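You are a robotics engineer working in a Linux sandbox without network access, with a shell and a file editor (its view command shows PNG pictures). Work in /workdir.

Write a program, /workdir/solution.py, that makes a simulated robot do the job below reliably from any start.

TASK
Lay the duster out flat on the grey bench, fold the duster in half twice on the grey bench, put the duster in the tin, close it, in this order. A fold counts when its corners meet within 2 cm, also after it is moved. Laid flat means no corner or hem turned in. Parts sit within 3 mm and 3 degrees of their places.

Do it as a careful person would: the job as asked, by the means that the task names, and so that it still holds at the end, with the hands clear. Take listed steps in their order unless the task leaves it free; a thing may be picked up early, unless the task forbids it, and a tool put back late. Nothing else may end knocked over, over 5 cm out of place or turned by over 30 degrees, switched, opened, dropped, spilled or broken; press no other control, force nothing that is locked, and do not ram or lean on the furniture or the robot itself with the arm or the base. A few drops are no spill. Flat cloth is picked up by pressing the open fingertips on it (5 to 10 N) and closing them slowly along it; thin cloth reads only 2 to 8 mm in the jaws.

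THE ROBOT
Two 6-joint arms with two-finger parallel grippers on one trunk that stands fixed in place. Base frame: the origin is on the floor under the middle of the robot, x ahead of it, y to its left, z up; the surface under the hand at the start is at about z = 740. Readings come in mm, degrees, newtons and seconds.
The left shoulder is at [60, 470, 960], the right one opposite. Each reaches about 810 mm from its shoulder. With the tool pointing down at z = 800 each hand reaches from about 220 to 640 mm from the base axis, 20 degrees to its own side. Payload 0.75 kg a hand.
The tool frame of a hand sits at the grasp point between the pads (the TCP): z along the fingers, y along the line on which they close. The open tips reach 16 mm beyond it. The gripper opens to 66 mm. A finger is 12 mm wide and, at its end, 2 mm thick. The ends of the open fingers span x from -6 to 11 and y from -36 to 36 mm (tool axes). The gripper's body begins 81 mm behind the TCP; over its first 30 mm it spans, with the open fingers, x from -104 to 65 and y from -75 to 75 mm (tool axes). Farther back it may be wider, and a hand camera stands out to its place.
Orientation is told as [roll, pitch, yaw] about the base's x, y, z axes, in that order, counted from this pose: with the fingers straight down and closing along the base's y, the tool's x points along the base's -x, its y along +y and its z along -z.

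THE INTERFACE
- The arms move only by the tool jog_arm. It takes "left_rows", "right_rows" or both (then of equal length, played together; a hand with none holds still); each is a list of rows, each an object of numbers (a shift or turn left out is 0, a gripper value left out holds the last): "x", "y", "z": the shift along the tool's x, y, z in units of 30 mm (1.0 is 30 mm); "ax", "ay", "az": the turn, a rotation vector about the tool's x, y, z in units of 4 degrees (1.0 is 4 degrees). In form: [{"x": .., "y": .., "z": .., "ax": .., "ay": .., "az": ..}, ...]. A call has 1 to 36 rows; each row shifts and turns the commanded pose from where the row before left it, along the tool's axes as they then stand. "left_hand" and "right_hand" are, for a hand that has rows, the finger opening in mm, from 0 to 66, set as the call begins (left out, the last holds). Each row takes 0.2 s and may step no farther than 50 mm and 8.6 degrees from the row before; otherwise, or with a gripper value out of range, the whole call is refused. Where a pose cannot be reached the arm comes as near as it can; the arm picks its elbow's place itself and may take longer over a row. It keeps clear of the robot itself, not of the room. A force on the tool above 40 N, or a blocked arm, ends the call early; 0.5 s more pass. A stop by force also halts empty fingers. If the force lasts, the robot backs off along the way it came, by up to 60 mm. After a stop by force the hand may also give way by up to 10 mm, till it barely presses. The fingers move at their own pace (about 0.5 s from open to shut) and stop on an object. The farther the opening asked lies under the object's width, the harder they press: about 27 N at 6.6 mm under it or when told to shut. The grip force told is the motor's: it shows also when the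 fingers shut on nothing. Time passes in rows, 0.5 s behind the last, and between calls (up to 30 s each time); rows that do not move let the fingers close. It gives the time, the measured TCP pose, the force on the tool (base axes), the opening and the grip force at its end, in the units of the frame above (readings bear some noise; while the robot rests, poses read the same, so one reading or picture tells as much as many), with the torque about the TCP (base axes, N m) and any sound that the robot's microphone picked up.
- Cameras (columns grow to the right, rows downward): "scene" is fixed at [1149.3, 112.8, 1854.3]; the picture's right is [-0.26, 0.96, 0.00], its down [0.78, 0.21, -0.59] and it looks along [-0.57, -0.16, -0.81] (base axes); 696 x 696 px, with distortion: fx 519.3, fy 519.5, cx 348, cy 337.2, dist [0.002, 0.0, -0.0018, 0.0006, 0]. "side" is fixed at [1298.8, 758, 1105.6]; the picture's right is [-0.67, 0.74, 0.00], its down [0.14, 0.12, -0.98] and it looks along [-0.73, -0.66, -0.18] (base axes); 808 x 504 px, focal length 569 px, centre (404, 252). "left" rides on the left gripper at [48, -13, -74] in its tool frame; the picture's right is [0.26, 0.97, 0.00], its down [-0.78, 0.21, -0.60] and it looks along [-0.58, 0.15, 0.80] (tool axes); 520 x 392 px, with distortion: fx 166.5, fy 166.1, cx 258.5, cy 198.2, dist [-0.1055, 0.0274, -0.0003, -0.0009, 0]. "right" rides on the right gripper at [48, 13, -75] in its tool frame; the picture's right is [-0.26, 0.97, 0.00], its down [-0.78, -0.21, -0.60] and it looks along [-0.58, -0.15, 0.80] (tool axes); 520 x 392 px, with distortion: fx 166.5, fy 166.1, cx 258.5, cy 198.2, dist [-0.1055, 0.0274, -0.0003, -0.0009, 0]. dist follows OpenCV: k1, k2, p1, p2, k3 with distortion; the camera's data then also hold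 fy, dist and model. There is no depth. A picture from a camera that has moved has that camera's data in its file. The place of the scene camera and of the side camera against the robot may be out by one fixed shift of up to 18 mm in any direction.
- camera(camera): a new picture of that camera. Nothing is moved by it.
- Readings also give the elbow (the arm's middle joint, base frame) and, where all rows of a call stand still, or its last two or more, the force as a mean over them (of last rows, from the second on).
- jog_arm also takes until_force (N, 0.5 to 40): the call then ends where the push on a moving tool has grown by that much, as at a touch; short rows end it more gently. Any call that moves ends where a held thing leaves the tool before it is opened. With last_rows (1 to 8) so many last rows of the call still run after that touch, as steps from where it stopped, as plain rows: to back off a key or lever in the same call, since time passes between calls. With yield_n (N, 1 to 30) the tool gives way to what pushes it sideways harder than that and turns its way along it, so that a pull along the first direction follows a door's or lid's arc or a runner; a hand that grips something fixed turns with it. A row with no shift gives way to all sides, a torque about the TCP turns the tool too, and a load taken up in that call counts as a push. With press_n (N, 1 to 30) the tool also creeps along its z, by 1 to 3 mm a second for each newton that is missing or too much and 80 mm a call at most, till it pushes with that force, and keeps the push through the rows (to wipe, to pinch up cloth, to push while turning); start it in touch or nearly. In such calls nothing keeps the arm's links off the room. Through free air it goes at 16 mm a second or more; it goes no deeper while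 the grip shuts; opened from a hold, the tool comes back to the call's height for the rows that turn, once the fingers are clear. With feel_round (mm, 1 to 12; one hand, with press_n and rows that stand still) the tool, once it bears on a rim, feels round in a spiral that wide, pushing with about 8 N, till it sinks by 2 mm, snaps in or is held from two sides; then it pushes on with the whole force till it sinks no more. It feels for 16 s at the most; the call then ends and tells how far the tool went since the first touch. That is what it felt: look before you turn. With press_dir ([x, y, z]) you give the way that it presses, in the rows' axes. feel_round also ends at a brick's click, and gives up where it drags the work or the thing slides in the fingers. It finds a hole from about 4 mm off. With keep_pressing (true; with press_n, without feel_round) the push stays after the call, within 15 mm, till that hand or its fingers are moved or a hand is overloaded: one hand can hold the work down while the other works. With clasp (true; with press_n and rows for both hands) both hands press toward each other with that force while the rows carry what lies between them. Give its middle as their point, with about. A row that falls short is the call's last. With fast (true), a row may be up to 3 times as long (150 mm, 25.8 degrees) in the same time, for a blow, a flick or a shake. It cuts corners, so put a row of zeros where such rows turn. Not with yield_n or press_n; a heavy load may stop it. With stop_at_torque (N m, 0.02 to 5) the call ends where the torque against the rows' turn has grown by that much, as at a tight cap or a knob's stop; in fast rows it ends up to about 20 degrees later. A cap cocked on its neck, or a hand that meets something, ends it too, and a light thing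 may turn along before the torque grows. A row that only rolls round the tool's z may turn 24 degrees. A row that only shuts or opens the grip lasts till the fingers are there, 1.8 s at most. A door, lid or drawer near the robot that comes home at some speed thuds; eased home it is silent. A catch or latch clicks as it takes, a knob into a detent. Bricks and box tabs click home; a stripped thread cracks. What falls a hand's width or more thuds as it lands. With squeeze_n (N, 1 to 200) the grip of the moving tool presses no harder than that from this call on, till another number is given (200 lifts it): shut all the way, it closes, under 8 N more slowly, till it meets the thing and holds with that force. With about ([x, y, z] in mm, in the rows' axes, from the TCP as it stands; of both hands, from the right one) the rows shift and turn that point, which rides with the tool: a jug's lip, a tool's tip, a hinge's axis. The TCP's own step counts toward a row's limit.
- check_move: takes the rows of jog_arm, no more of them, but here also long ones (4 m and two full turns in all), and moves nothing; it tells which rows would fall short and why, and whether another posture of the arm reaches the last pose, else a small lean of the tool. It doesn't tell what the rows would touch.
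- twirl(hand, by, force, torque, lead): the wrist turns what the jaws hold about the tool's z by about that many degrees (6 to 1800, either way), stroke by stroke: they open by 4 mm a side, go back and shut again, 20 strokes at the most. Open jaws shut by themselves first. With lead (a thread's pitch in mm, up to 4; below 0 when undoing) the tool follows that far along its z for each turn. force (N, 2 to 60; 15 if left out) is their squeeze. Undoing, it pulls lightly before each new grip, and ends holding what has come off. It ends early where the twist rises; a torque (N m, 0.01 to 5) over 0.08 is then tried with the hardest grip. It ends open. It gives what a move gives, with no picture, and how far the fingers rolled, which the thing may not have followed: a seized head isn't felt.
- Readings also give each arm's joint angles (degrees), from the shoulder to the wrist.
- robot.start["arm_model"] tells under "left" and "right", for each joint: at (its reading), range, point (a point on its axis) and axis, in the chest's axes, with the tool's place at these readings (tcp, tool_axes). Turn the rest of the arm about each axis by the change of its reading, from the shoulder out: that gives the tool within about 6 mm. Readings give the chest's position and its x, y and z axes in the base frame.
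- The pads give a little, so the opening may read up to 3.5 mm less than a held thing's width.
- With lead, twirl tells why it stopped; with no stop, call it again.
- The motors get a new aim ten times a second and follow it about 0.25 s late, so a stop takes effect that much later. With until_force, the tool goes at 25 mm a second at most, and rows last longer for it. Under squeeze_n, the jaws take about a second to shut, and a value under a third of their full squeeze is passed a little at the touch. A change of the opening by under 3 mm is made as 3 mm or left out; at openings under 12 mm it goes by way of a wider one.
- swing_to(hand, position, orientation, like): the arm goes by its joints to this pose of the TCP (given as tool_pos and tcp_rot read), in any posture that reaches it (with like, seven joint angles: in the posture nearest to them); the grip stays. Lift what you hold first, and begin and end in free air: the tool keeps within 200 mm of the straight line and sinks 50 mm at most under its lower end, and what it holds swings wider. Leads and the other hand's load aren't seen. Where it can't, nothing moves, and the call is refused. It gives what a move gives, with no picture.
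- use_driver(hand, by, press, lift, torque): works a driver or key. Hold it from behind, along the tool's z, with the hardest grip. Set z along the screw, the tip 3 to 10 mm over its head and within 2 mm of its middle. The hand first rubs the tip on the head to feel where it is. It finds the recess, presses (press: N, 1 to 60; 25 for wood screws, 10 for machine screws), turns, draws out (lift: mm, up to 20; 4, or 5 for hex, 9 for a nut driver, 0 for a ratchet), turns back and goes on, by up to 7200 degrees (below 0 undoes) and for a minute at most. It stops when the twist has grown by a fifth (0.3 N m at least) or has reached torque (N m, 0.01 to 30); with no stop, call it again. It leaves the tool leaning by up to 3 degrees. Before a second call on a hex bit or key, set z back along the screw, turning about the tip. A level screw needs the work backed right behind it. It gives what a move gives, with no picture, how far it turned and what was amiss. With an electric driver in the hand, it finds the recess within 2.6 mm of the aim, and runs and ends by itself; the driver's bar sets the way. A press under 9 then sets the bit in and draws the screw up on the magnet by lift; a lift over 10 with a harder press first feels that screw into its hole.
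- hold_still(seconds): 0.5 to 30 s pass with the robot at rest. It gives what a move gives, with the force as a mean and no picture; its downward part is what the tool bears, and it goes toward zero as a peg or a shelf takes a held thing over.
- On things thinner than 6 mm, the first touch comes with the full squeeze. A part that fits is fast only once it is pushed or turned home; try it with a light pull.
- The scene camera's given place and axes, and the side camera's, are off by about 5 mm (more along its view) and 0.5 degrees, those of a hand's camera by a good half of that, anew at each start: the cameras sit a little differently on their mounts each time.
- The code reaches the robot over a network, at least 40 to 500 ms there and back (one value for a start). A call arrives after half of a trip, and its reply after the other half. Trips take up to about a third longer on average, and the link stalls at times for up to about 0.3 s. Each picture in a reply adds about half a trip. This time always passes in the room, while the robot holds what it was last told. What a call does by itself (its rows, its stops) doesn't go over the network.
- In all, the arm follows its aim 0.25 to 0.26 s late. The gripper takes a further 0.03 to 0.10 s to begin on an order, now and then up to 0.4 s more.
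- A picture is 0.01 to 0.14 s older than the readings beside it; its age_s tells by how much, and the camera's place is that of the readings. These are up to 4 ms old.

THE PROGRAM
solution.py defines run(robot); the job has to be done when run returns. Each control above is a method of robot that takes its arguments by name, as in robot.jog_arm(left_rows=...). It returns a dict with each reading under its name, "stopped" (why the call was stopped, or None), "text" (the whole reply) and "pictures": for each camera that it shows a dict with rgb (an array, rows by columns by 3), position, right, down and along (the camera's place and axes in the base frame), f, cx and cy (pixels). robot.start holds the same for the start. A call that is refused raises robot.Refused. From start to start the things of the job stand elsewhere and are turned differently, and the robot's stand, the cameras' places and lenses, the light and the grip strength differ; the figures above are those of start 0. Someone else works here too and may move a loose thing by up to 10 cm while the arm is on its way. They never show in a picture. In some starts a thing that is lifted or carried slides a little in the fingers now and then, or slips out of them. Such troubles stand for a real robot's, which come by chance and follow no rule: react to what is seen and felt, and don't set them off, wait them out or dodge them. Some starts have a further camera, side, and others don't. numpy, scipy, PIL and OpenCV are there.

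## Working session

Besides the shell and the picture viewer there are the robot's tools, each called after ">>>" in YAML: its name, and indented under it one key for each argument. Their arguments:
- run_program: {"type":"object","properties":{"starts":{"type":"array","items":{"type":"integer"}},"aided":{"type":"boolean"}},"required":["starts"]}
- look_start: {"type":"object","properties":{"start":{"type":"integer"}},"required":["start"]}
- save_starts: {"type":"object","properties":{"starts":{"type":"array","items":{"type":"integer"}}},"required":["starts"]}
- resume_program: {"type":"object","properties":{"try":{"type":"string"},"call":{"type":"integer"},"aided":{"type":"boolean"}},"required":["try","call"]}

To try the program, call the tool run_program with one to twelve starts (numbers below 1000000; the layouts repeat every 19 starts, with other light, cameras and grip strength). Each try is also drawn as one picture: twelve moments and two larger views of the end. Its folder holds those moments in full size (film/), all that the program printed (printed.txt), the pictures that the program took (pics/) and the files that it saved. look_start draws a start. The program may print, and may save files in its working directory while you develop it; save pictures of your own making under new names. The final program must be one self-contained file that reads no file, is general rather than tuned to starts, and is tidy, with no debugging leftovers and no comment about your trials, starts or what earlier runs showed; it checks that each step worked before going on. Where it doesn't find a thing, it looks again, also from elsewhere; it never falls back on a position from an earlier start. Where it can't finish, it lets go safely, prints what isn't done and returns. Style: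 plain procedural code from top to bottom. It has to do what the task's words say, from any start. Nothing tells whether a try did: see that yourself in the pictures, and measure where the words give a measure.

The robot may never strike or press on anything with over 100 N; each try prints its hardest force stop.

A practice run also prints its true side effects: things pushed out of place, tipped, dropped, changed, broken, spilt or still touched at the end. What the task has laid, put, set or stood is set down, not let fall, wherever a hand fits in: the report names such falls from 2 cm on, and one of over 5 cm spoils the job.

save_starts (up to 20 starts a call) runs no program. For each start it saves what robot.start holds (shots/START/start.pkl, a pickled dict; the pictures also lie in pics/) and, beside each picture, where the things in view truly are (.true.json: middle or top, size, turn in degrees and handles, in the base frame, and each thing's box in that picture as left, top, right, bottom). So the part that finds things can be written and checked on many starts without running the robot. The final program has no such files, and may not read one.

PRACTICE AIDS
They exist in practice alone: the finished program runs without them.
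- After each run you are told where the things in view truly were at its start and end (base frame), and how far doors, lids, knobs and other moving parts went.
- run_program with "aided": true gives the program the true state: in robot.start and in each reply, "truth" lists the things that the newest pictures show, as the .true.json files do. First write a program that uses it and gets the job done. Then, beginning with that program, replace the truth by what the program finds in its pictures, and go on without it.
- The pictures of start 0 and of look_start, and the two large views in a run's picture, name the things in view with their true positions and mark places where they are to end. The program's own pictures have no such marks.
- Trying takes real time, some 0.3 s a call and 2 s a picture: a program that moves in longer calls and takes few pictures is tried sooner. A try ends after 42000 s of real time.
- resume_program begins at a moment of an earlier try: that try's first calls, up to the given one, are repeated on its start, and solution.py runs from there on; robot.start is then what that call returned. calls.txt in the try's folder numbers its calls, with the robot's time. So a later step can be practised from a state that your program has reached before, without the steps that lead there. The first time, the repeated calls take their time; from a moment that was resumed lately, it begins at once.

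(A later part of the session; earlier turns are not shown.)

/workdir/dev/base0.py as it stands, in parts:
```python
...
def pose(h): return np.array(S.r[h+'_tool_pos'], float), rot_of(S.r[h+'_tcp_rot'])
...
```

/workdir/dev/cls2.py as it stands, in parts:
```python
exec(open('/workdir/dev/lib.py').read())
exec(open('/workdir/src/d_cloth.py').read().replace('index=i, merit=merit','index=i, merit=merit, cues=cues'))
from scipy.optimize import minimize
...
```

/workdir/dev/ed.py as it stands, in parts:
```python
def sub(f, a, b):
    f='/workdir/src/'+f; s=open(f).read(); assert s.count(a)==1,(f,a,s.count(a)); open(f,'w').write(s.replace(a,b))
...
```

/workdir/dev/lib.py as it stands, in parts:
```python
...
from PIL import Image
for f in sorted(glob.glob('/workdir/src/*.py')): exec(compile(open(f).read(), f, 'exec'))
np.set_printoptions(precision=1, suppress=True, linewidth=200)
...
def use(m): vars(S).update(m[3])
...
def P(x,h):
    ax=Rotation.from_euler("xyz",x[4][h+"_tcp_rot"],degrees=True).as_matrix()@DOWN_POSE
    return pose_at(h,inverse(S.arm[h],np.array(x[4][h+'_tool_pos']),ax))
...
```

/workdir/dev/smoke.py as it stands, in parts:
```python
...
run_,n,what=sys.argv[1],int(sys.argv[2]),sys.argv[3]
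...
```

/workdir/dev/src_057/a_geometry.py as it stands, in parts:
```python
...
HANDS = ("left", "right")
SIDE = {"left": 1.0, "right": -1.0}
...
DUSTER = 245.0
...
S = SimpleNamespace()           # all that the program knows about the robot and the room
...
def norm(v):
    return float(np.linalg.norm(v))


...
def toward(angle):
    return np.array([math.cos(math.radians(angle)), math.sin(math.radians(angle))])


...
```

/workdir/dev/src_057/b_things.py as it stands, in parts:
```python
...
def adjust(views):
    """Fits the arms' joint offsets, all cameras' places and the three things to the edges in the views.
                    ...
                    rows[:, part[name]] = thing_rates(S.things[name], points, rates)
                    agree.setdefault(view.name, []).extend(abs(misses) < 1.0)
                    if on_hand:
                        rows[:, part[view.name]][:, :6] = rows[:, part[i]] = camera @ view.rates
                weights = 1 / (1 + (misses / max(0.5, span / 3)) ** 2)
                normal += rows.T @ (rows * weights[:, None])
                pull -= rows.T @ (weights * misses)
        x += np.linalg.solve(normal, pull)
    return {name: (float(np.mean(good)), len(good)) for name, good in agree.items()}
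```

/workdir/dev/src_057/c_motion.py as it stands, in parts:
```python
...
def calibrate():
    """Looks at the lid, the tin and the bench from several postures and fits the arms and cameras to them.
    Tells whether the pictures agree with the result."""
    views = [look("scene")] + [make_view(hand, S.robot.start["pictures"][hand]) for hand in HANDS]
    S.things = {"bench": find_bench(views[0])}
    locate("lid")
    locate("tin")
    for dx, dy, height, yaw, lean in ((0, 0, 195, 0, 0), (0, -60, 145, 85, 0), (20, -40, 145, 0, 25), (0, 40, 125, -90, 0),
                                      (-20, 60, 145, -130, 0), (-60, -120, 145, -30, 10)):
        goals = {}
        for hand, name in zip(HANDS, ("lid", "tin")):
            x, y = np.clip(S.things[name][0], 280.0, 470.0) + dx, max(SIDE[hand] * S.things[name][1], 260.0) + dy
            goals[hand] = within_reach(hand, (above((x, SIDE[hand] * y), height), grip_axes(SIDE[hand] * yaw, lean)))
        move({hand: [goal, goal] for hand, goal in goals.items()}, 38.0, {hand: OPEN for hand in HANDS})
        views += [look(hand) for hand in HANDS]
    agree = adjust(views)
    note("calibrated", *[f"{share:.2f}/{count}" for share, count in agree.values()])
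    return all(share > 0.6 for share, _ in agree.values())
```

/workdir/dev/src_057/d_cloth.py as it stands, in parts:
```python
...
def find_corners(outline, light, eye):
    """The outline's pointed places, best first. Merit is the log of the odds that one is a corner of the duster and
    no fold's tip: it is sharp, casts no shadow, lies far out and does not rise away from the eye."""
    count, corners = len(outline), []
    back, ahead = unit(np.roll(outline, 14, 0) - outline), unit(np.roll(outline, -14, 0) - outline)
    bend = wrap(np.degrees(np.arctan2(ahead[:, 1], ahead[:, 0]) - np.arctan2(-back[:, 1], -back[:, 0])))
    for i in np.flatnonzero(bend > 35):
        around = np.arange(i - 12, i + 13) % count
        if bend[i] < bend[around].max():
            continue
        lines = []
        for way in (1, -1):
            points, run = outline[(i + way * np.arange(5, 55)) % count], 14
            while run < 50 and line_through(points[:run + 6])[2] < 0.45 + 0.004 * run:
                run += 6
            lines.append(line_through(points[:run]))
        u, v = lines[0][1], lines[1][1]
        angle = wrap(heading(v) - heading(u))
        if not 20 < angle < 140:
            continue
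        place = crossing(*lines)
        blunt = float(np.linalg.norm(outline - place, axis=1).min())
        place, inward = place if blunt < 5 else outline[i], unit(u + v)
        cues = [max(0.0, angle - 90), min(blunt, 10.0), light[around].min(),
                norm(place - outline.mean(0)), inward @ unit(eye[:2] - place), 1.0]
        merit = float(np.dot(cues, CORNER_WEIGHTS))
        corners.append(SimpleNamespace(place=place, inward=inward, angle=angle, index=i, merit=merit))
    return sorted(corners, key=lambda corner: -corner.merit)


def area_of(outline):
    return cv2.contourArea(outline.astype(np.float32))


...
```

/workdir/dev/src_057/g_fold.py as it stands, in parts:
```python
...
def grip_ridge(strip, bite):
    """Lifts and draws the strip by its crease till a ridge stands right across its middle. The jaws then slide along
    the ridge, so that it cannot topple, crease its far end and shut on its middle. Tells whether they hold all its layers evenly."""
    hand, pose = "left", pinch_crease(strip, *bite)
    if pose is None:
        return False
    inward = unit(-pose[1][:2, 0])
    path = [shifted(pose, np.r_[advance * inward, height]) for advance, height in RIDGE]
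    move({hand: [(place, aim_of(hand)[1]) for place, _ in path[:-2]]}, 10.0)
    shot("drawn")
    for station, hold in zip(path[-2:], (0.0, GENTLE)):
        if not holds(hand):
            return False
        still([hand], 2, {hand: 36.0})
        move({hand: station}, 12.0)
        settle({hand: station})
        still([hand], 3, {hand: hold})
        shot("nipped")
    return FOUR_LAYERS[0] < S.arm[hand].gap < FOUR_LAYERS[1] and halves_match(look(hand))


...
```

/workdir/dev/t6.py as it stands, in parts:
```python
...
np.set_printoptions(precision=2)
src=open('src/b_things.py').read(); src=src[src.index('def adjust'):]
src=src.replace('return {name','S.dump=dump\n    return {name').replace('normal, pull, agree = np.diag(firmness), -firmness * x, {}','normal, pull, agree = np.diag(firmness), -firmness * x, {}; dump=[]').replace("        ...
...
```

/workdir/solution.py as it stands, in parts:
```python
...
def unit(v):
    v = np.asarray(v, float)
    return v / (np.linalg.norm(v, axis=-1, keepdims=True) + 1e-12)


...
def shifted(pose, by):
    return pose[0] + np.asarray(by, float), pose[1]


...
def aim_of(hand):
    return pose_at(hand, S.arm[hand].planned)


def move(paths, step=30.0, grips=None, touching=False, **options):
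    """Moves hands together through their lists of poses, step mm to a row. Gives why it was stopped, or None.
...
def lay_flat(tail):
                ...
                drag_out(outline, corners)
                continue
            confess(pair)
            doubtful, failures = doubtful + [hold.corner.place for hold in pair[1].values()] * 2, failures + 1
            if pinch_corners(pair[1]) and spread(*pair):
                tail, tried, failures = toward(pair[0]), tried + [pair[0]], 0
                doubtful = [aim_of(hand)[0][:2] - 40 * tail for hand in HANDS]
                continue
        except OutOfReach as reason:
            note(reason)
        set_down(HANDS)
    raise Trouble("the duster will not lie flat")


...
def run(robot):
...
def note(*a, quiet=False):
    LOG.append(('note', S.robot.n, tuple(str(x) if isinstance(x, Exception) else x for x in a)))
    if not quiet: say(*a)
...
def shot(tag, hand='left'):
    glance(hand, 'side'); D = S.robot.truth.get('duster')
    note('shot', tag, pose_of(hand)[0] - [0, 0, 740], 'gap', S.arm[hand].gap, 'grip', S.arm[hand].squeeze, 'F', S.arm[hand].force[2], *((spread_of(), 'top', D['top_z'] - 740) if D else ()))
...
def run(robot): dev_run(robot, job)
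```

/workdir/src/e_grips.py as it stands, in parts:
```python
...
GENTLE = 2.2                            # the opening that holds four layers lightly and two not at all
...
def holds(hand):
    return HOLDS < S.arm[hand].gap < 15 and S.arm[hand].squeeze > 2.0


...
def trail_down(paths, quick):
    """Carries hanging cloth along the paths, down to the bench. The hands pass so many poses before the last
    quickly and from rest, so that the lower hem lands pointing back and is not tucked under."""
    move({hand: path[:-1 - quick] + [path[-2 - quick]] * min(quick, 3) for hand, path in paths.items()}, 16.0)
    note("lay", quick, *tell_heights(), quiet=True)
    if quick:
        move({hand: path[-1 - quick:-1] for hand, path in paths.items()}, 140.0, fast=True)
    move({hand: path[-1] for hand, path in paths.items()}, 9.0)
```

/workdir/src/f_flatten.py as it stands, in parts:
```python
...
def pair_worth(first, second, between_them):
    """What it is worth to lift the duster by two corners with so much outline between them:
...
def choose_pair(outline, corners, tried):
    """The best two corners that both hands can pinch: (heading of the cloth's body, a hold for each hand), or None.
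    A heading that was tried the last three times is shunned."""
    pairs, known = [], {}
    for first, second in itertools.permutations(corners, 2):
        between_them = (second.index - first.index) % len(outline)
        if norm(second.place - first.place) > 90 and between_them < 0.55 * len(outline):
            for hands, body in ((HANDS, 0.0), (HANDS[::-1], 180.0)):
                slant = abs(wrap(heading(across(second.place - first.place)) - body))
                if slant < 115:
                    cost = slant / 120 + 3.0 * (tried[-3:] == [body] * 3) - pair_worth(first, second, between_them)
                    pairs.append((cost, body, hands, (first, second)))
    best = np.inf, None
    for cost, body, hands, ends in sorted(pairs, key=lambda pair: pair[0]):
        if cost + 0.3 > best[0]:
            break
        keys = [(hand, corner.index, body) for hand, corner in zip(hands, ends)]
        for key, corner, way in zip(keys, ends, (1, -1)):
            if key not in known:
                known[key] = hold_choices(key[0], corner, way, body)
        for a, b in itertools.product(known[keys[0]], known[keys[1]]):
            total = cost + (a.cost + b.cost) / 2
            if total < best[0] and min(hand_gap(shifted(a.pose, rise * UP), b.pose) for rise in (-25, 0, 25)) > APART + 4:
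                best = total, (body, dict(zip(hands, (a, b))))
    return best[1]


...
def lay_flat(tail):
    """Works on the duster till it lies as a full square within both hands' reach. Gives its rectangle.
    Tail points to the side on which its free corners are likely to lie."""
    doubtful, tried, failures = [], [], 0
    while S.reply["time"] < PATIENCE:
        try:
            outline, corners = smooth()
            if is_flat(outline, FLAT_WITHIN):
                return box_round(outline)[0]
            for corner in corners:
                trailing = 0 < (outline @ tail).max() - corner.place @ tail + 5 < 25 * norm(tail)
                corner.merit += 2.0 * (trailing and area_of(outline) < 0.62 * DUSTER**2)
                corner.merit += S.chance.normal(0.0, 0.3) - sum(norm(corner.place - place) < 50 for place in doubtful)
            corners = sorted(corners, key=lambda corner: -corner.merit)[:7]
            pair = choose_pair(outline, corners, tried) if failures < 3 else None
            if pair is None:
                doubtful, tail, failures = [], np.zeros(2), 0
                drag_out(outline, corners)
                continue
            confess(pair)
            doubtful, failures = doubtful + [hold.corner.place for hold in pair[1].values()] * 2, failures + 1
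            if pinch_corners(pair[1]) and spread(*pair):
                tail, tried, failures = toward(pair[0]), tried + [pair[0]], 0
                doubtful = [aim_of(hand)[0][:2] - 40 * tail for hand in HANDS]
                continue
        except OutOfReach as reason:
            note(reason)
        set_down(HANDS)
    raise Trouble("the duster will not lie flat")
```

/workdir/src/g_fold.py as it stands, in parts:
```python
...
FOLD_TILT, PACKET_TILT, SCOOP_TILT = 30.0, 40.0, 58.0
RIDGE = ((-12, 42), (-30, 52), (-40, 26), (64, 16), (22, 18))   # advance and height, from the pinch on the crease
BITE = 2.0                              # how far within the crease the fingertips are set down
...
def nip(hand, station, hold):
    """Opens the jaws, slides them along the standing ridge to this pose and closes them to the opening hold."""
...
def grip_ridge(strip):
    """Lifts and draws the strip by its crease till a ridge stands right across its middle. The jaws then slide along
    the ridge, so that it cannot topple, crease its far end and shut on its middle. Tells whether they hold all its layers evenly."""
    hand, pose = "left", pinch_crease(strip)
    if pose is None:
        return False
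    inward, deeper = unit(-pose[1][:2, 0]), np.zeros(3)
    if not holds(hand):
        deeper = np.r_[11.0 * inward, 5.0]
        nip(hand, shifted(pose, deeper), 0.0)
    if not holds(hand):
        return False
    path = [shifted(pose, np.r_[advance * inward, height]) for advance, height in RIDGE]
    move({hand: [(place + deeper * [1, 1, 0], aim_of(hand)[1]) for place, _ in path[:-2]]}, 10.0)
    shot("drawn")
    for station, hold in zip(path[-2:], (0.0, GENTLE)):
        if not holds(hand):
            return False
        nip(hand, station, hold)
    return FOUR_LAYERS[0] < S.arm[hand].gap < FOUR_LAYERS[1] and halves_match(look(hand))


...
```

```bash
cd /workdir && grep -l Traceback runs/05*/printed.txt; cp -r src dev/src_058 && python3 - <<'EOF'
exec(open('/workdir/dev/ed.py').read())
sub('src/g_fold.py' if False else 'g_fold.py', '''    inward, deeper = unit(-pose[1][:2, 0]), np.zeros(3)
    if not holds(hand):
        deeper = np.r_[11.0 * inward, 5.0]
        nip(hand, shifted(pose, deeper), 0.0)
    if not holds(hand):
        return False
    path = [shifted(pose, np.r_[advance * inward, height]) for advance, height in RIDGE]
    move({hand: [(place + deeper * [1, 1, 0], aim_of(hand)[1]) for place, _ in path[:-2]]}, 10.0)
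    shot("drawn")
    for station, hold in zip(path[-2:], (0.0, GENTLE)):
''', '''    inward = unit(-pose[1][:2, 0])
    path = [shifted(pose, np.r_[advance * inward, height]) for advance, height in RIDGE]
    nip(hand, path[0], 0.0)
    if not holds(hand):
        return False
    move({hand: [(place, aim_of(hand)[1]) for place, _ in path[1:-2]]}, 10.0)
    shot("drawn")
    for station, hold in zip(path[-2:], (0.0, GENTLE)):
''')
sub('g_fold.py', 'RIDGE = ((-12, 42), (-30, 52), (-40, 26), (64, 16), (22, 18))   # advance', 'RIDGE = ((11, 5), (-1, 42), (-19, 52), (-29, 26), (64, 16), (22, 18))   # advance')
sub('g_fold.py', '''    """Lifts and draws the strip by its crease till a ridge stands right across its middle. The jaws then slide along
    the ridge, so that it cannot topple, crease its far end and shut on its middle. Tells whether they hold all its layers evenly."""''',
'''    """Takes a deeper hold on the pinched crease, and lifts and draws the strip till a ridge stands right across its middle.
    The jaws then slide along the ridge, so that it cannot topple, crease its far end and shut on its middle.
    Tells whether they hold all its layers evenly."""''')
sub('e_grips.py', '[path[-2 - quick]] * min(quick, 3)', '[path[-2 - quick]] * min(2 * quick, 5)')
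EOF
cat dev/ed.py; diff <(sed -n '/^def grip_ridge/,/^def straighten/p' solution.py) <(sed -n '/^def grip_ridge/,/^def straighten/p' src/g_fold.py); diff <(cat dev/src_058/*.py) <(head -1844 solution.py)
```

```text
def sub(f, a, b):
    f='/workdir/src/'+f; s=open(f).read(); assert s.count(a)==1,(f,a,s.count(a)); open(f,'w').write(s.replace(a,b))
def cut(f, a, b, new):
    f='/workdir/src/'+f; s=open(f).read(); i=s.index(a); j=s.index(b,i) if b else len(s); open(f,'w').write(s[:i]+new+s[j:])
2,3c2,4
<     """Lifts and draws the strip by its crease till a ridge stands right across its middle. The jaws then slide along
<     the ridge, so that it cannot topple, crease its far end and shut on its middle. Tells whether they hold all its layers evenly."""
---
>     """Takes a deeper hold on the pinched crease, and lifts and draws the strip till a ridge stands right across its middle.
>     The jaws then slide along the ridge, so that it cannot topple, crease its far end and shut on its middle.
>     Tells whether they hold all its layers evenly."""
7,10c8,10
<     inward, deeper = unit(-pose[1][:2, 0]), np.zeros(3)
<     if True:
<         deeper = np.r_[11.0 * inward, 5.0]
<         nip(hand, shifted(pose, deeper), 0.0)
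---
>     inward = unit(-pose[1][:2, 0])
>     path = [shifted(pose, np.r_[advance * inward, height]) for advance, height in RIDGE]
>     nip(hand, path[0], 0.0)
13,14c13
<     path = [shifted(pose, np.r_[advance * inward, height]) for advance, height in RIDGE]
<     move({hand: [(place + deeper * [1, 1, 0], aim_of(hand)[1]) for place, _ in path[:-2]]}, 10.0)
---
>     move({hand: [(place, aim_of(hand)[1]) for place, _ in path[1:-2]]}, 10.0)
1498c1498
<     if not holds(hand):
---
>     if True:
```

```bash
cd /workdir && python3 - <<'EOF'
exec(open('/workdir/dev/ed.py').read())
sub('b_things.py', 'return {name: (float(np.mean(good)), len(good)) for name, good in agree.items()}', 'return {name: float(np.mean(good)) for name, good in agree.items()}')
sub('c_motion.py', '''    agree = adjust(views)
    note("calibrated", *[f"{share:.2f}/{count}" for share, count in agree.values()])
    return all(share > 0.6 for share, _ in agree.values())''', '''    agree = adjust(views)
    note("calibrated", *[f"{share:.2f}" for share in agree.values()])
    return all(share > 0.6 for share in agree.values())''')
EOF
cat > dev/tidy.py <<'EOF'
import glob, re, subprocess
s = ''.join(open(f).read() for f in sorted(glob.glob('/workdir/src/*.py')))
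s = re.sub(r'except OutOfReach as reason:\n(\s+)note\(reason\)', r'except OutOfReach:\n\1pass', s)
s = ''.join(l for l in s.splitlines(True) if not re.match(r'\s*(note|glance|mark|witness|confess|shot)\(', l))
open('/workdir/solution.py', 'w').write(s)
compile(s, 'solution.py', 'exec')
print(len(s.splitlines()), 'lines; longest', max(map(len, s.splitlines())))
subprocess.run(['python3', '/workdir/dev/names.py', '/workdir/solution.py', 'x'])
EOF
python3 dev/tidy.py; grep -n "print\|open(\|truth" solution.py; cat dev/smoke.py; python3 -m pyflakes solution.py 2>&1 | head
```

```text
unused ['run']
1797 lines; longest 140
686:def footprint(view, low, high, height=1.5, dimmest=0.0):
815:    outline, light = footprint(view, box[:2] - reach, box[:2] + reach)
831:        outline, light = footprint(view, *bench_limits(-30.0))
971:    outline, light = footprint(view, corner.place - 130, corner.place + 130)
1222:def lies_open(outline, corners):
1233:    areas, gaining = [area_of(outline)], lies_open(outline, corners)
1410:    outline, light = footprint(view, middle - 160, middle + 160, height)
1508:    outline = footprint(look_down("left", middle, into - 90), middle - 200, middle + 200, 3.0)[0]
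1601:    outline = footprint(view, tin[:2] - 200, tin[:2] + 200, TIN_FLOOR + 4, dimmest=0.62)[0]
1796:        print(f"Stopped: {reason}. Not done: {left_to_do}.")
# runs the whole program against a robot that follows its rows exactly and shows the pictures of an earlier try
exec(open('/workdir/dev/lib.py').read()); exec(open('/workdir/dev/hooks.py').read().replace('job = run','job=run'))
run_,n,what=sys.argv[1],int(sys.argv[2]),sys.argv[3]
log=load_run(run_); m=[e for e in log if e[0]=='mark' and e[1]<=n][-1]; use(m)
calls=[e for e in log if e[0]=='call' and e[1]>n]
class Fake:
    n=0; truth=m[4]; Refused=KeyError; start={}
    def __init__(s):
        s.pics={}; s.gap={h:66. for h in HANDS}; s.pose={h:forward(S.arm[h],S.arm[h].q)[:2] for h in HANDS}
        for e in calls:
            if e[2]=='camera': s.pics.setdefault(e[3]['camera'],[]).append(e)
    def camera(s,camera):
        L=s.pics[camera]; e=L.pop(0) if len(L)>1 else L[0]; return {'pictures':{camera:pic(e)[1]}}
    def jog_arm(s,**k):
        s.n+=1; r={'stopped':None,'time':float(s.n)}
        for h in HANDS:
            p,a=s.pose[h]
            assert len(k.get(h+'_rows',[0]))in range(1,37)
            for row in k.get(h+'_rows',[]):
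                d=np.array([row.get(c,0) for c in 'xyz'])*30; t=np.array([row.get(c,0) for c in('ax','ay','az')])*4
                f=3 if k.get('fast') else 1; assert norm(d)<=50*f and norm(t)<=8.6*f
                p,a=p+a@d,a@turn(t)
            s.pose[h]=p,a; s.gap[h]=max(k.get(h+'_hand',s.gap[h]),float(sys.argv[4]) if len(sys.argv)>4 else 2.4)
            r.update({h+'_tool_pos':p,h+'_tcp_rot':Rotation.from_matrix(a@DOWN_POSE.T).as_euler('xyz',degrees=True),h+'_finger_gap':s.gap[h],h+'_grip_force':9.0,h+'_wrist_force':[0,0,0],h+'_moment':[0.2,0.1,0],h+'_joint angles':[0]*7})
        if s.n>int(sys.argv[5]) if len(sys.argv)>5 else s.n>80: raise SystemExit('enough calls')
        return r
S.robot=Fake(); S.reply={'time':0.0}; t=time.time(); print(eval(what),S.robot.n,'calls',round(time.time()-t,1),'s')
python3.13: No module named pyflakes
```

```bash
cd /workdir && cat > dev/t83.py <<'EOF'
import pickle, collections
rows=pickle.load(open('/tmp/rows.pkl','rb'))
def kind(r):
    t=[x<16 for x in r['d']]
    if all(t) and r['c'][0]!=r['c'][1]: return 'adj' if (r['c'][0]-r['c'][1])%2 else 'diag'
    return 'one' if any(t) else 'none'
C=collections.defaultdict(list)
for p,r in zip(rows,rows[1:]):
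    if p['run']!=r['run'] or r['before']>=0.58 or p['after']!=r['before']: continue
    held={c for c,d in zip(p['c'],p['d']) if d<16}; now={c for c,d in zip(r['c'],r['d']) if d<16}
    C[kind(p),kind(r),len(held&now)].append(r['after'])
for k in sorted(C): print(k,len(C[k]),sum(a>0.58 for a in C[k]),C[k])
EOF
python3 dev/t83.py
```

```text
('adj', 'adj', 0) 5 4 [0.54, 0.85, 0.84, 0.95, 0.6]
('adj', 'adj', 1) 4 3 [0.77, 0.43, 0.77, 0.67]
('adj', 'adj', 2) 6 0 [0.29, 0.51, 0.51, 0.44, 0.45, 0.37]
('adj', 'diag', 1) 2 0 [0.37, 0.34]
('adj', 'none', 0) 5 0 [0.51, 0.33, 0.45, 0.32, 0.45]
('adj', 'one', 0) 2 1 [0.47, 0.64]
('adj', 'one', 1) 3 0 [0.38, 0.51, 0.39]
('diag', 'adj', 1) 5 3 [0.46, 0.42, 0.6, 0.63, 0.7]
('diag', 'diag', 2) 2 1 [0.38, 0.92]
('diag', 'none', 0) 3 1 [0.53, 0.52, 0.62]
('diag', 'one', 0) 1 0 [0.54]
('diag', 'one', 1) 3 1 [0.4, 0.61, 0.44]
('none', 'adj', 0) 7 3 [0.38, 0.59, 0.33, 0.66, 0.64, 0.4, 0.43]
('none', 'diag', 0) 3 0 [0.27, 0.38, 0.58]
('none', 'none', 0) 2 1 [0.7, 0.35]
('none', 'one', 0) 7 2 [0.59, 0.6, 0.56, 0.47, 0.4, 0.4, 0.46]
('one', 'adj', 0) 5 1 [0.36, 0.38, 0.72, 0.53, 0.51]
('one', 'adj', 1) 5 3 [0.84, 0.44, 0.34, 0.66, 0.67]
('one', 'diag', 0) 1 0 [0.5]
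('one', 'none', 0) 4 0 [0.54, 0.49, 0.41, 0.5]
('one', 'one', 0) 8 6 [0.48, 0.63, 0.32, 0.74, 0.8, 0.63, 0.79, 0.61]
('one', 'one', 1) 5 1 [0.29, 0.78, 0.4, 0.52, 0.3]
```

```bash
cd /workdir && cat > dev/t84.py <<'EOF'
import sys,re; exec(open('/workdir/dev/lib.py').read())
out=[]
for r in sys.argv[1:]:
  for d in sorted(glob.glob(f'/workdir/runs/{r}*')):
    try: log=pickle.load(open(d+'/log.pkl','rb'))
    except Exception: continue
    cur=None
    for e in log:
        if e[0]=='mark' and e[2]=='cal': use(e)
        if e[0]=='say':
            m=re.search(r'pair ([\d.]+) (\w) c(\d)/(\d+) (\w) c(\d)/(\d+)',e[2])
            if m: cur=dict(body=float(m[1]),c={m[2]:(int(m[3]),int(m[4])),m[5]:(int(m[6]),int(m[7]))},calls=[])
        if cur is None: continue
        if e[0]=='note' and e[2][0]=='lay': cur['lay']=1
        if e[0]=='call' and e[2]=='jog_arm': cur['calls'].append(e)
        if e[0]=='mark' and e[2]=='see':
            if 'lay' in cur and len(cur['calls'])>3:
                C=np.array(e[4]['duster']['own_corners'])[:,:2]; c=cur['calls'][-2]
                for h in HANDS:
                    k,dd=cur['c'][h[0]]
                    if dd<16:
                        off=C[k]-(P(c,h)[0][:2]-40*toward(cur['body'])); out.append([-off[0]*toward(cur['body'])[0], off[1]*SIDE[h], e[4]['duster']['lies_open']])
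            cur=None
out=np.array(out); low=out[out[:,2]<0.58]
for o in (out,low): print(len(o), np.percentile(o[:,0],[10,25,50,75,90]), np.percentile(o[:,1],[10,25,50,75,90]), np.percentile(np.hypot(o[:,0],o[:,1]),[10,25,50,75,90]))
EOF
python3 dev/t84.py 057 058
```

```text
188 [-57.4 -16.9   4.6  13.3  21.8] [-13.7   3.7  15.9  27.2  32.5] [13.4 19.1 28.  38.8 66.2]
53 [-110.3  -50.9    0.    12.8   22.9] [-49.4  -3.6  11.6  30.8  35.4] [ 13.7  22.7  33.2  64.8 155.9]
```

```bash
cd /workdir && python3 - <<'EOF'
exec(open('/workdir/dev/ed.py').read())
sub('f_flatten.py', '''            for corner in corners:
                trailing = 0 < (outline @ tail).max() - corner.place @ tail + 5 < 25 * norm(tail)
                corner.merit += 2.0 * (trailing and area_of(outline) < 0.62 * DUSTER**2)
                corner.merit += S.chance.normal(0.0, 0.3) - sum(norm(corner.place - place) < 50 for place in doubtful)
''', '''            bunched = area_of(outline) < 0.62 * DUSTER**2
            for corner in corners:
                trailing = 0 < (outline @ tail).max() - corner.place @ tail + 5 < 25 * norm(tail)
                doubts = sum(norm(corner.place - place) < 50 for place in doubtful)
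                corner.merit += 2.0 * (trailing and bunched) - doubts + S.chance.normal(0.0, 0.3)
                corner.stale = bunched and doubts > 0
''')
sub('f_flatten.py', '''    A heading that was tried the last three times is shunned."""''', '''    It shuns a heading taken the last three times, and two corners that have just failed to open the cloth."""''')
sub('f_flatten.py', '''                    cost = slant / 120 + 3.0 * (tried[-3:] == [body] * 3) - pair_worth(first, second, between_them)
''', '''                    shunned = tried[-3:] == [body] * 3 or first.stale and second.stale
                    cost = slant / 120 + 3.0 * shunned - pair_worth(first, second, between_them)
''')
sub('d_cloth.py', 'index=i, merit=merit))', 'index=i, merit=merit, stale=False))')
EOF
python3 dev/smoke.py 058_start230 300 "lay_flat(toward(0.0))" 2.0 70 2>&1 | tail -12; python3 dev/smoke.py 058_start239 137 "fold_again(box_round(see_duster()[0])[0])" 3.0 90 2>&1 | tail -12;  python3 dev/tidy.py
```

```text
    S.robot=Fake(); S.reply={'time':0.0}; t=time.time(); print(eval(what),S.robot.n,'calls',round(time.time()-t,1),'s')
                                                               ~~~~^^^^^^
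  File "<string>", line 1, in <module>
  File "/workdir/src/f_flatten.py", line 287, in lay_flat
    drag_out(outline, corners)
    ~~~~~~~~^^^^^^^^^^^^^^^^^^
  File "/workdir/src/f_flatten.py", line 257, in drag_out
    hand, pose = single_hold(outline, corners)
                 ~~~~~~~~~~~^^^^^^^^^^^^^^^^^^
  File "/workdir/src/f_flatten.py", line 252, in single_hold
    raise Trouble("the duster lies out of reach")
Trouble: the duster lies out of reach
[0 0s] SEE [122  86] stray 24 area 0.17 | open 0.51 [  6   7 243 243 246 246] top 19
[4 4s] SEE [121 122] stray 12 area 0.25 | open 0.51 [  6   7 243 243 246 246] top 19
None 4 calls 2.4 s
unused ['run']
1800 lines; longest 140
```

```bash
cd /workdir && python3 dev/smoke.py 058_start230 300 "lay_flat(toward(0.0))" 2.0 70 2>&1 | head -20
```

```text
[0 0s] SEE [201 232] stray 114 area 0.51 | open 0.44 [136 146 169 194 206 323] top 26
[0 0s] pair 180.0 r c2/230 l c1/36
[1 1s] corner gone left
[4 4s] SEE [20 30] stray 7 area 0.01 | open 0.44 [136 146 169 194 206 323] top 26
Traceback (most recent call last):
  File "/workdir/dev/smoke.py", line 27, in <module>
    S.robot=Fake(); S.reply={'time':0.0}; t=time.time(); print(eval(what),S.robot.n,'calls',round(time.time()-t,1),'s')
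                                                               ~~~~^^^^^^
  File "<string>", line 1, in <module>
  File "/workdir/src/f_flatten.py", line 287, in lay_flat
    drag_out(outline, corners)
    ~~~~~~~~^^^^^^^^^^^^^^^^^^
  File "/workdir/src/f_flatten.py", line 257, in drag_out
    hand, pose = single_hold(outline, corners)
                 ~~~~~~~~~~~^^^^^^^^^^^^^^^^^^
  File "/workdir/src/f_flatten.py", line 252, in single_hold
    raise Trouble("the duster lies out of reach")
Trouble: the duster lies out of reach
```

>>> run_program:
  starts: [241,242,243,244,245,246,247,248,249,250,251,252]
  aided: false

```text
start 241: the program ran to its end; ended at 470 s after 341 calls; force stops 0; side effects: none; picture: runs/059_start241/film.png
truly, at the start (base frame, mm): duster middle [273.0, -1.0, 755.0], its own corners [[196.0, 92.0, 754.0], [280.0, 30.0, 741.0], [334.0, -120.0, 741.0], [377.0, 8.0, 741.0]], 39% lying open; grey bench top [480.0, 10.0, 740.0], turned -90.0 degrees; box top [281.0, -322.0, 744.0], turned -177.0 degrees; tin middle [281.0, -322.0, 762.0], turned -177.0 degrees; blue lid middle [282.0, 264.0, 757.0], turned -85.0 degrees
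truly, at the end (base frame, mm): duster middle [287.0, -330.0, 747.0], its own corners [[343.0, -268.0, 746.0], [342.0, -270.0, 745.0], [343.0, -275.0, 745.0], [343.0, -273.0, 747.0]], 26% lying open; grey bench top [480.0, 10.0, 740.0], turned -90.0 degrees; box top [281.0, -324.0, 744.0], turned -177.0 degrees; tin middle [281.0, -324.0, 762.0], turned -177.0 degrees; blue lid middle [350.0, 11.0, 757.0], turned -85.0 degrees
Stopped: the lid does not sit on the tin. Not done: close the tin.

start 242: the program ran to its end; ended at 2868 s after 1732 calls; force stops 0; side effects: none; picture: runs/059_start242/film.png
truly, at the start (base frame, mm): duster middle [443.0, -80.0, 755.0], its own corners [[370.0, 3.0, 751.0], [437.0, -61.0, 741.0], [536.0, -161.0, 741.0], [539.0, -86.0, 741.0]], 32% lying open; grey bench top [530.0, -40.0, 740.0], turned -90.0 degrees; box top [475.0, -399.0, 744.0], turned -165.0 degrees; tin middle [475.0, -399.0, 762.0], turned -165.0 degrees; blue lid middle [503.0, 197.0, 757.0], turned -12.0 degrees
truly, at the end (base frame, mm): duster middle [480.0, -412.0, 747.0], its own corners [[525.0, -346.0, 745.0], [521.0, -342.0, 745.0], [522.0, -347.0, 750.0], [523.0, -347.0, 758.0]], 28% lying open; grey bench top [530.0, -40.0, 740.0], turned -90.0 degrees; tin middle [476.0, -402.0, 762.0], turned -164.0 degrees; blue lid middle [475.0, -404.0, 796.0], turned 16.0 degrees

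start 243: the program ran to its end; ended at 525 s after 297 calls; force stops 0; side effects: none; picture: runs/059_start243/film.png
truly, at the start (base frame, mm): duster middle [343.0, -30.0, 754.0], its own corners [[306.0, 108.0, 741.0], [319.0, -13.0, 741.0], [423.0, -111.0, 741.0], [438.0, -21.0, 741.0]], 38% lying open; grey bench top [480.0, 10.0, 740.0], turned -90.0 degrees; box top [433.0, -279.0, 744.0], turned 96.0 degrees; tin middle [433.0, -279.0, 762.0], turned 96.0 degrees; blue lid middle [342.0, 263.0, 757.0], turned -39.0 degrees
truly, at the end (base frame, mm): duster middle [441.0, -285.0, 747.0], its own corners [[499.0, -225.0, 746.0], [498.0, -222.0, 745.0], [489.0, -225.0, 745.0], [492.0, -229.0, 745.0]], 29% lying open; grey bench top [480.0, 10.0, 740.0], turned -90.0 degrees; box top [434.0, -281.0, 744.0], turned 96.0 degrees; tin middle [434.0, -281.0, 762.0], turned 96.0 degrees; blue lid middle [434.0, -280.0, 796.0], turned 6.0 degrees

start 244: the program ran to its end; ended at 566 s after 356 calls; force stops 0; side effects: none; picture: runs/059_start244/film.png
truly, at the start (base frame, mm): duster middle [359.0, -78.0, 753.0], its own corners [[325.0, 62.0, 746.0], [345.0, -49.0, 741.0], [438.0, -177.0, 741.0], [462.0, -65.0, 741.0]], 43% lying open; grey bench top [480.0, -40.0, 740.0], turned -90.0 degrees; box top [391.0, -371.0, 744.0], turned 133.0 degrees; tin middle [391.0, -371.0, 762.0], turned 133.0 degrees; blue lid middle [297.0, 186.0, 757.0], turned -141.0 degrees
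truly, at the end (base frame, mm): duster middle [408.0, -379.0, 747.0], its own corners [[413.0, -301.0, 747.0], [409.0, -299.0, 746.0], [411.0, -298.0, 745.0], [411.0, -301.0, 745.0]], 29% lying open; grey bench top [480.0, -40.0, 740.0], turned -90.0 degrees; box top [398.0, -379.0, 744.0], turned 134.0 degrees; tin middle [398.0, -379.0, 762.0], turned 134.0 degrees; blue lid middle [399.0, -379.0, 796.0], turned -136.0 degrees

start 245: the program ran to its end; ended at 663 s after 371 calls; force stops 0; side effects: none; picture: runs/059_start245/film.png
truly, at the start (base frame, mm): duster middle [425.0, 25.0, 755.0], its own corners [[331.0, 84.0, 743.0], [420.0, 42.0, 741.0], [519.0, -79.0, 741.0], [515.0, 62.0, 741.0]], 35% lying open; grey bench top [580.0, 60.0, 740.0], turned -90.0 degrees; box top [430.0, -285.0, 744.0], turned 156.0 degrees; tin middle [430.0, -285.0, 762.0], turned 156.0 degrees; blue lid middle [524.0, 327.0, 757.0], turned -71.0 degrees
truly, at the end (base frame, mm): duster middle [426.0, -290.0, 747.0], its own corners [[504.0, -260.0, 746.0], [502.0, -261.0, 745.0], [500.0, -270.0, 745.0], [501.0, -264.0, 748.0]], 28% lying open; grey bench top [580.0, 60.0, 740.0], turned -90.0 degrees; box top [430.0, -286.0, 744.0], turned 156.0 degrees; tin middle [430.0, -286.0, 762.0], turned 156.0 degrees; blue lid middle [431.0, -286.0, 796.0], turned -114.0 degrees

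start 246: the program ran to its end; ended at 4156 s after 2542 calls; force stops 0; side effects: none; picture: runs/059_start246/film.png
truly, at the start (base frame, mm): duster middle [407.0, -94.0, 757.0], its own corners [[308.0, -36.0, 749.0], [399.0, -70.0, 740.0], [509.0, -174.0, 741.0], [492.0, -56.0, 741.0]], 33% lying open; grey bench top [480.0, -90.0, 740.0], turned -90.0 degrees; box top [519.0, -394.0, 744.0], turned 66.0 degrees; tin middle [519.0, -394.0, 762.0], turned 66.0 degrees; blue lid middle [382.0, 136.0, 757.0], turned 98.0 degrees
truly, at the end (base frame, mm): duster middle [518.0, -400.0, 747.0], its own corners [[596.0, -372.0, 746.0], [592.0, -374.0, 745.0], [595.0, -380.0, 745.0], [595.0, -376.0, 746.0]], 28% lying open; grey bench top [480.0, -90.0, 740.0], turned -90.0 degrees; tin middle [518.0, -396.0, 762.0], turned 66.0 degrees; blue lid middle [519.0, -397.0, 796.0], turned 66.0 degrees

start 247: the program ran to its end; ended at 2206 s after 1484 calls; force stops 0; side effects: none; picture: runs/059_start247/film.png
truly, at the start (base frame, mm): duster middle [447.0, -36.0, 756.0], its own corners [[350.0, 13.0, 746.0], [440.0, -22.0, 741.0], [552.0, -108.0, 741.0], [541.0, -14.0, 741.0]], 34% lying open; grey bench top [530.0, -40.0, 740.0], turned -90.0 degrees; box top [499.0, -421.0, 744.0], turned 51.0 degrees; tin middle [499.0, -421.0, 762.0], turned 51.0 degrees; blue lid middle [447.0, 228.0, 757.0], turned -44.0 degrees
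truly, at the end (base frame, mm): duster middle [504.0, -428.0, 748.0], its own corners [[508.0, -355.0, 745.0], [495.0, -349.0, 745.0], [495.0, -344.0, 746.0], [495.0, -349.0, 753.0]], 28% lying open; grey bench top [530.0, -40.0, 740.0], turned -90.0 degrees; tin middle [501.0, -423.0, 762.0], turned 51.0 degrees; blue lid middle [502.0, -424.0, 796.0], turned -39.0 degrees

start 248: the program ran to its end; ended at 2468 s after 1459 calls; force stops 0; side effects: none; picture: runs/059_start248/film.png
truly, at the start (base frame, mm): duster middle [345.0, 72.0, 756.0], its own corners [[364.0, 211.0, 741.0], [345.0, 92.0, 741.0], [376.0, -70.0, 741.0], [310.0, 93.0, 775.0]], 33% lying open; grey bench top [480.0, 60.0, 740.0], turned -90.0 degrees; box top [355.0, -218.0, 744.0], turned -82.0 degrees; tin middle [355.0, -218.0, 762.0], turned -82.0 degrees; blue lid middle [442.0, 386.0, 757.0], turned -81.0 degrees
truly, at the end (base frame, mm): duster middle [342.0, -223.0, 748.0], its own corners [[394.0, -166.0, 745.0], [386.0, -161.0, 759.0], [391.0, -156.0, 747.0], [389.0, -159.0, 746.0]], 28% lying open; grey bench top [480.0, 60.0, 740.0], turned -90.0 degrees; box top [332.0, -229.0, 744.0], turned -76.0 degrees; tin middle [332.0, -229.0, 762.0], turned -76.0 degrees; blue lid middle [332.0, -230.0, 796.0], turned -75.0 degrees

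start 249: the program ran to its end; ended at 545 s after 310 calls; force stops 0; side effects: none; picture: runs/059_start249/film.png
truly, at the start (base frame, mm): duster middle [359.0, -28.0, 753.0], its own corners [[325.0, 112.0, 746.0], [345.0, 1.0, 741.0], [438.0, -127.0, 741.0], [462.0, -15.0, 742.0]], 43% lying open; grey bench top [480.0, 10.0, 740.0], turned -90.0 degrees; box top [409.0, -307.0, 744.0], turned 125.0 degrees; tin middle [409.0, -307.0, 762.0], turned 125.0 degrees; blue lid middle [428.0, 247.0, 757.0], turned -46.0 degrees
truly, at the end (base frame, mm): duster middle [409.0, -295.0, 747.0], its own corners [[424.0, -214.0, 746.0], [422.0, -214.0, 746.0], [421.0, -218.0, 745.0], [425.0, -219.0, 745.0]], 28% lying open; grey bench top [480.0, 10.0, 740.0], turned -90.0 degrees; box top [413.0, -311.0, 744.0], turned 126.0 degrees; tin middle [413.0, -311.0, 762.0], turned 126.0 degrees; blue lid middle [415.0, -312.0, 796.0], turned -54.0 degrees

start 250: the program ran to its end; ended at 3577 s after 2342 calls; force stops 0; side effects: none; picture: runs/059_start250/film.png
truly, at the start (base frame, mm): duster middle [409.0, 22.0, 753.0], its own corners [[375.0, 162.0, 746.0], [395.0, 51.0, 741.0], [488.0, -76.0, 741.0], [512.0, 35.0, 742.0]], 43% lying open; grey bench top [530.0, 60.0, 740.0], turned -90.0 degrees; box top [430.0, -221.0, 744.0], turned 4.0 degrees; tin middle [430.0, -221.0, 762.0], turned 4.0 degrees; blue lid middle [444.0, 279.0, 757.0], turned 154.0 degrees
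truly, at the end (base frame, mm): duster middle [341.0, -246.0, 747.0], its own corners [[391.0, -180.0, 746.0], [392.0, -182.0, 745.0], [397.0, -190.0, 745.0], [389.0, -187.0, 747.0]], 28% lying open; grey bench top [530.0, 60.0, 740.0], turned -90.0 degrees; box top [340.0, -244.0, 744.0], turned 5.0 degrees; tin middle [340.0, -244.0, 762.0], turned 5.0 degrees; blue lid middle [339.0, -243.0, 796.0], turned -175.0 degrees

start 251: the program ran to its end; ended at 889 s after 526 calls; force stops 0; side effects: none; picture: runs/059_start251/film.png
truly, at the start (base frame, mm): duster middle [338.0, -73.0, 756.0], its own corners [[251.0, 5.0, 763.0], [324.0, -58.0, 741.0], [410.0, -187.0, 741.0], [436.0, -70.0, 741.0]], 35% lying open; grey bench top [530.0, -40.0, 740.0], turned -90.0 degrees; box top [465.0, -358.0, 744.0], turned -152.0 degrees; tin middle [465.0, -358.0, 762.0], turned -152.0 degrees; blue lid middle [468.0, 207.0, 757.0], turned 161.0 degrees
truly, at the end (base frame, mm): duster middle [473.0, -364.0, 747.0], its own corners [[509.0, -294.0, 745.0], [504.0, -293.0, 753.0], [504.0, -288.0, 746.0], [504.0, -290.0, 745.0]], 28% lying open; grey bench top [530.0, -40.0, 740.0], turned -90.0 degrees; tin middle [467.0, -360.0, 762.0], turned -152.0 degrees; blue lid middle [468.0, -361.0, 796.0], turned -152.0 degrees

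start 252: the program ran to its end; ended at 1613 s after 1073 calls; force stops 0; side effects: none; picture: runs/059_start252/film.png
truly, at the start (base frame, mm): duster middle [448.0, 43.0, 756.0], its own corners [[451.0, 182.0, 741.0], [457.0, 78.0, 741.0], [494.0, -96.0, 741.0], [403.0, 54.0, 765.0]], 31% lying open; grey bench top [580.0, 60.0, 740.0], turned -90.0 degrees; box top [512.0, -315.0, 744.0], turned 20.0 degrees; tin middle [512.0, -315.0, 762.0], turned 20.0 degrees; blue lid middle [586.0, 415.0, 757.0], turned 135.0 degrees
truly, at the end (base frame, mm): duster middle [512.0, -318.0, 747.0], its own corners [[552.0, -251.0, 745.0], [552.0, -248.0, 746.0], [548.0, -244.0, 746.0], [547.0, -245.0, 745.0]], 28% lying open; grey bench top [580.0, 60.0, 740.0], turned -90.0 degrees; tin middle [512.0, -317.0, 762.0], turned 20.0 degrees; blue lid middle [513.0, -317.0, 796.0], turned -160.0 degrees
```

```bash
cd /workdir && cp solution.py dev/solution_059.py && cp -r src dev/src_059 && ls runs | grep 059 && cmp solution.py runs/059_start241/solution.py && echo same && tail -60 runs/059_start241/calls.txt
```

```text
059_start241
059_start242
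059_start243
059_start244
059_start245
059_start246
059_start247
059_start248
059_start249
059_start250
059_start251
059_start252
same
282 403.3 s jog_arm
283 404.0 s jog_arm
284 405.4 s jog_arm
285 407.0 s jog_arm
286 408.2 s jog_arm
287 409.5 s jog_arm
288 409.6 s camera
289 411.5 s jog_arm
290 411.6 s camera
291 411.8 s camera
292 413.8 s jog_arm
293 414.9 s jog_arm
294 414.9 s camera
295 416.6 s jog_arm
296 417.8 s jog_arm
297 418.6 s jog_arm
298 422.6 s jog_arm
299 423.8 s jog_arm
300 424.9 s jog_arm
301 426.7 s jog_arm
302 429.5 s jog_arm
303 429.6 s camera
304 429.9 s camera
305 430.2 s camera
306 432.6 s jog_arm
307 432.7 s camera
308 435.5 s jog_arm
309 436.6 s jog_arm
310 436.6 s camera
311 438.3 s jog_arm
312 439.7 s jog_arm
313 439.8 s camera
314 441.0 s jog_arm
315 442.8 s jog_arm
316 445.6 s jog_arm
317 445.7 s camera
318 446.0 s camera
319 448.7 s jog_arm
320 448.8 s camera
321 448.9 s camera
322 449.9 s jog_arm
323 451.7 s jog_arm
324 453.5 s jog_arm
325 453.6 s camera
326 453.9 s camera
327 456.5 s jog_arm
328 456.6 s camera
329 456.7 s camera
330 457.7 s jog_arm
331 459.5 s jog_arm
332 461.4 s jog_arm
333 461.5 s camera
334 461.8 s camera
335 464.4 s jog_arm
336 464.5 s camera
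337 464.6 s camera
338 465.7 s jog_arm
339 467.5 s jog_arm
340 468.4 s jog_arm
341 470.3 s jog_arm
```

View /workdir/runs/059_start241/film.png

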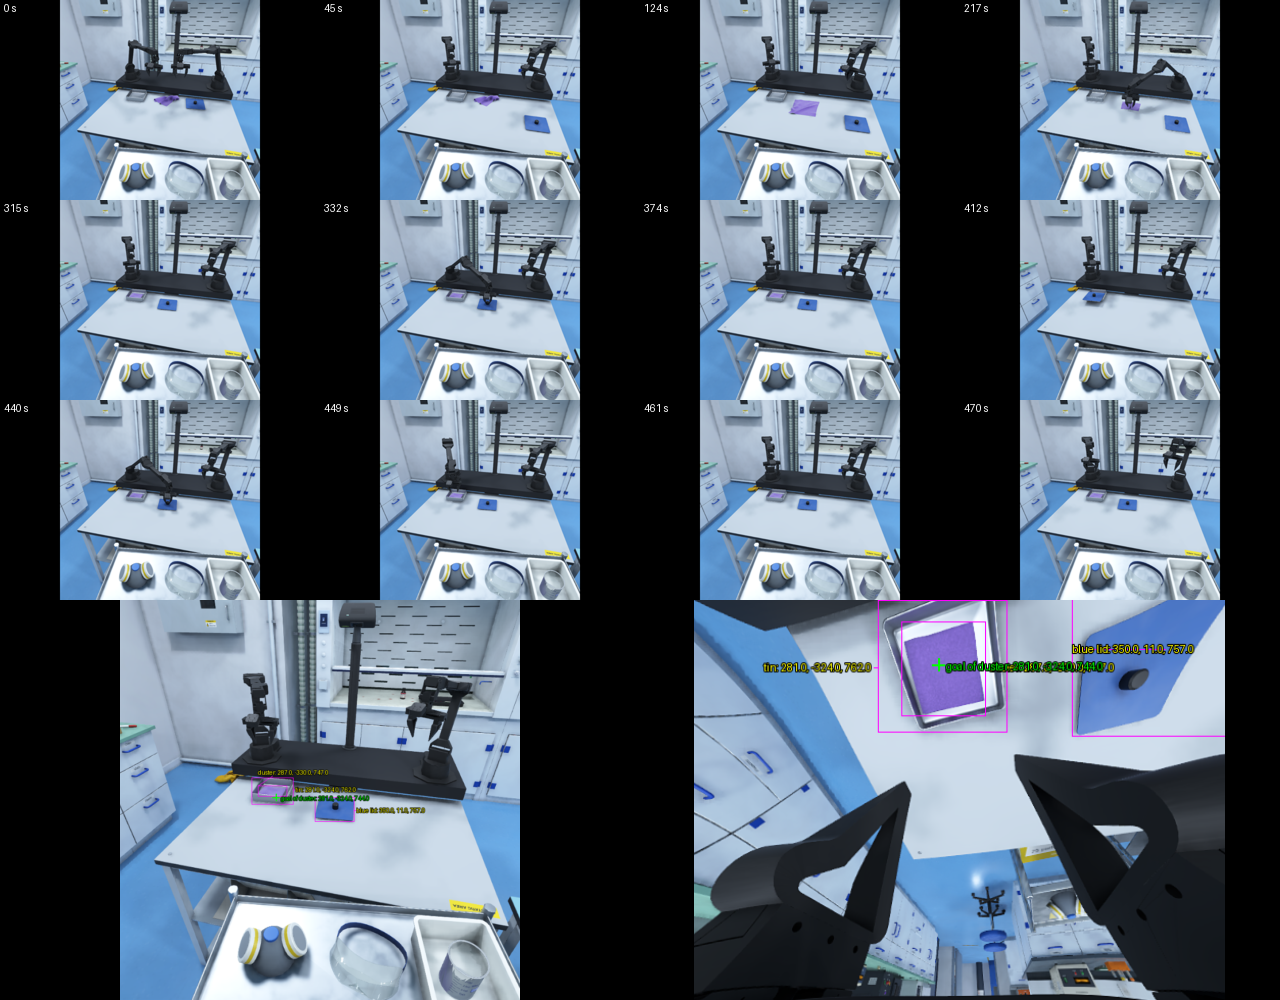

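```bash
cd /workdir && ls runs/059_start241/pics/*.png | wc -l; ls runs/059_start241/pics | grep png | tr '\n' ' '; echo; cat runs/059_start241/pics/005_right.json; grep -c camera runs/059_start241/calls.txt; cat dev/sees.py
```

```text
100
000_left.png 000_right.png 000_scene.png 000_side.png 001_scene.png 002_scene.png 003_scene.png 005_left.png 006_right.png 009_left.png 010_right.png 012_left.png 013_right.png 016_left.png 017_right.png 019_left.png 020_right.png 023_left.png 024_right.png 026_scene.png 027_scene.png 030_left.png 042_scene.png 043_scene.png 046_right.png 047_left.png 066_scene.png 079_scene.png 090_scene.png 102_scene.png 112_scene.png 114_left.png 115_right.png 138_scene.png 140_left.png 150_left.png 158_left.png 182_left.png 193_scene.png 195_left.png 196_scene.png 198_right.png 214_right.png 220_right.png 222_scene.png 223_scene.png 226_left.png 237_scene.png 238_scene.png 239_scene.png 241_right.png 242_scene.png 246_scene.png 247_scene.png 249_right.png 252_right.png 255_scene.png 257_right.png 265_right.png 267_scene.png 268_scene.png 271_right.png 280_scene.png 281_scene.png 282_scene.png 284_right.png 285_scene.png 289_scene.png 290_scene.png 292_right.png 295_right.png 296_scene.png 300_scene.png 301_scene.png 303_right.png 306_right.png 310_scene.png 312_right.png 320_right.png 322_scene.png 323_scene.png 326_right.png 335_scene.png 336_scene.png 337_scene.png 339_right.png 342_right.png 345_scene.png 349_scene.png 350_scene.png 352_right.png 353_scene.png 357_scene.png 358_scene.png 360_right.png 361_scene.png 365_scene.png 366_scene.png 368_right.png 369_scene.png 
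96
# usage: sees.py cols run[:first:last] ...   plan views round the duster at every look
exec(open('dev/lib.py').read())
L=[]; cols=int(sys.argv[1]); W=1500//cols
for spec in sys.argv[2:]:
    run,a,b=(spec.split(':')+['0','99999'])[:3] if ':' not in spec else spec.split(':'); log=load_run(run); prev=''
    for e in log:
        if e[0]=='say' and ('pair' in e[2] or 'smooth' in e[2] or 'drag' in e[2]): prev=' '.join(e[2].split()[2:]).replace('pair ','').replace('.0 ',' ')[:24]
        if e[0]=='mark' and e[2] in('see',) and int(a)<=e[1]<=int(b):
            use(e); c=[x for x in log if x[0]=='call' and x[1]<=e[1] and 'scene' in x[4]['pictures']][-1]; v=view_of(c); st=340/W
            o=footprint(v,*bench_limits(-30.))[0]
            if o is None: continue
            lo=(o.min(0)+o.max(0))/2-170
            im=label(label(u8(plan_view(v,lo,lo+339.9,1.5,st)),f'{run[4:]} {e[1]}'),prev,W-5); prev=''
            if e[4]:
              off=S.things['tin'][:2]-e[4]['tin']['centre'][:2]
              for k,p in enumerate(np.array(e[4]['duster']['own_corners'])):
                q=((p[:2]+off-lo)[::-1]/st).astype(int); cv2.circle(im,tuple(map(int,q)),2,(255,0,0),1); cv2.putText(im,f'{k}'+(f':{p[2]-740:.0f}' if p[2]>744 else ''),(int(q[0])+4,int(q[1])),0,0.4,(0,90,0),1)
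            L.append(im)
sheet(L,cols)cat: runs/059_start241/pics/005_right.json: No such file or directory
```

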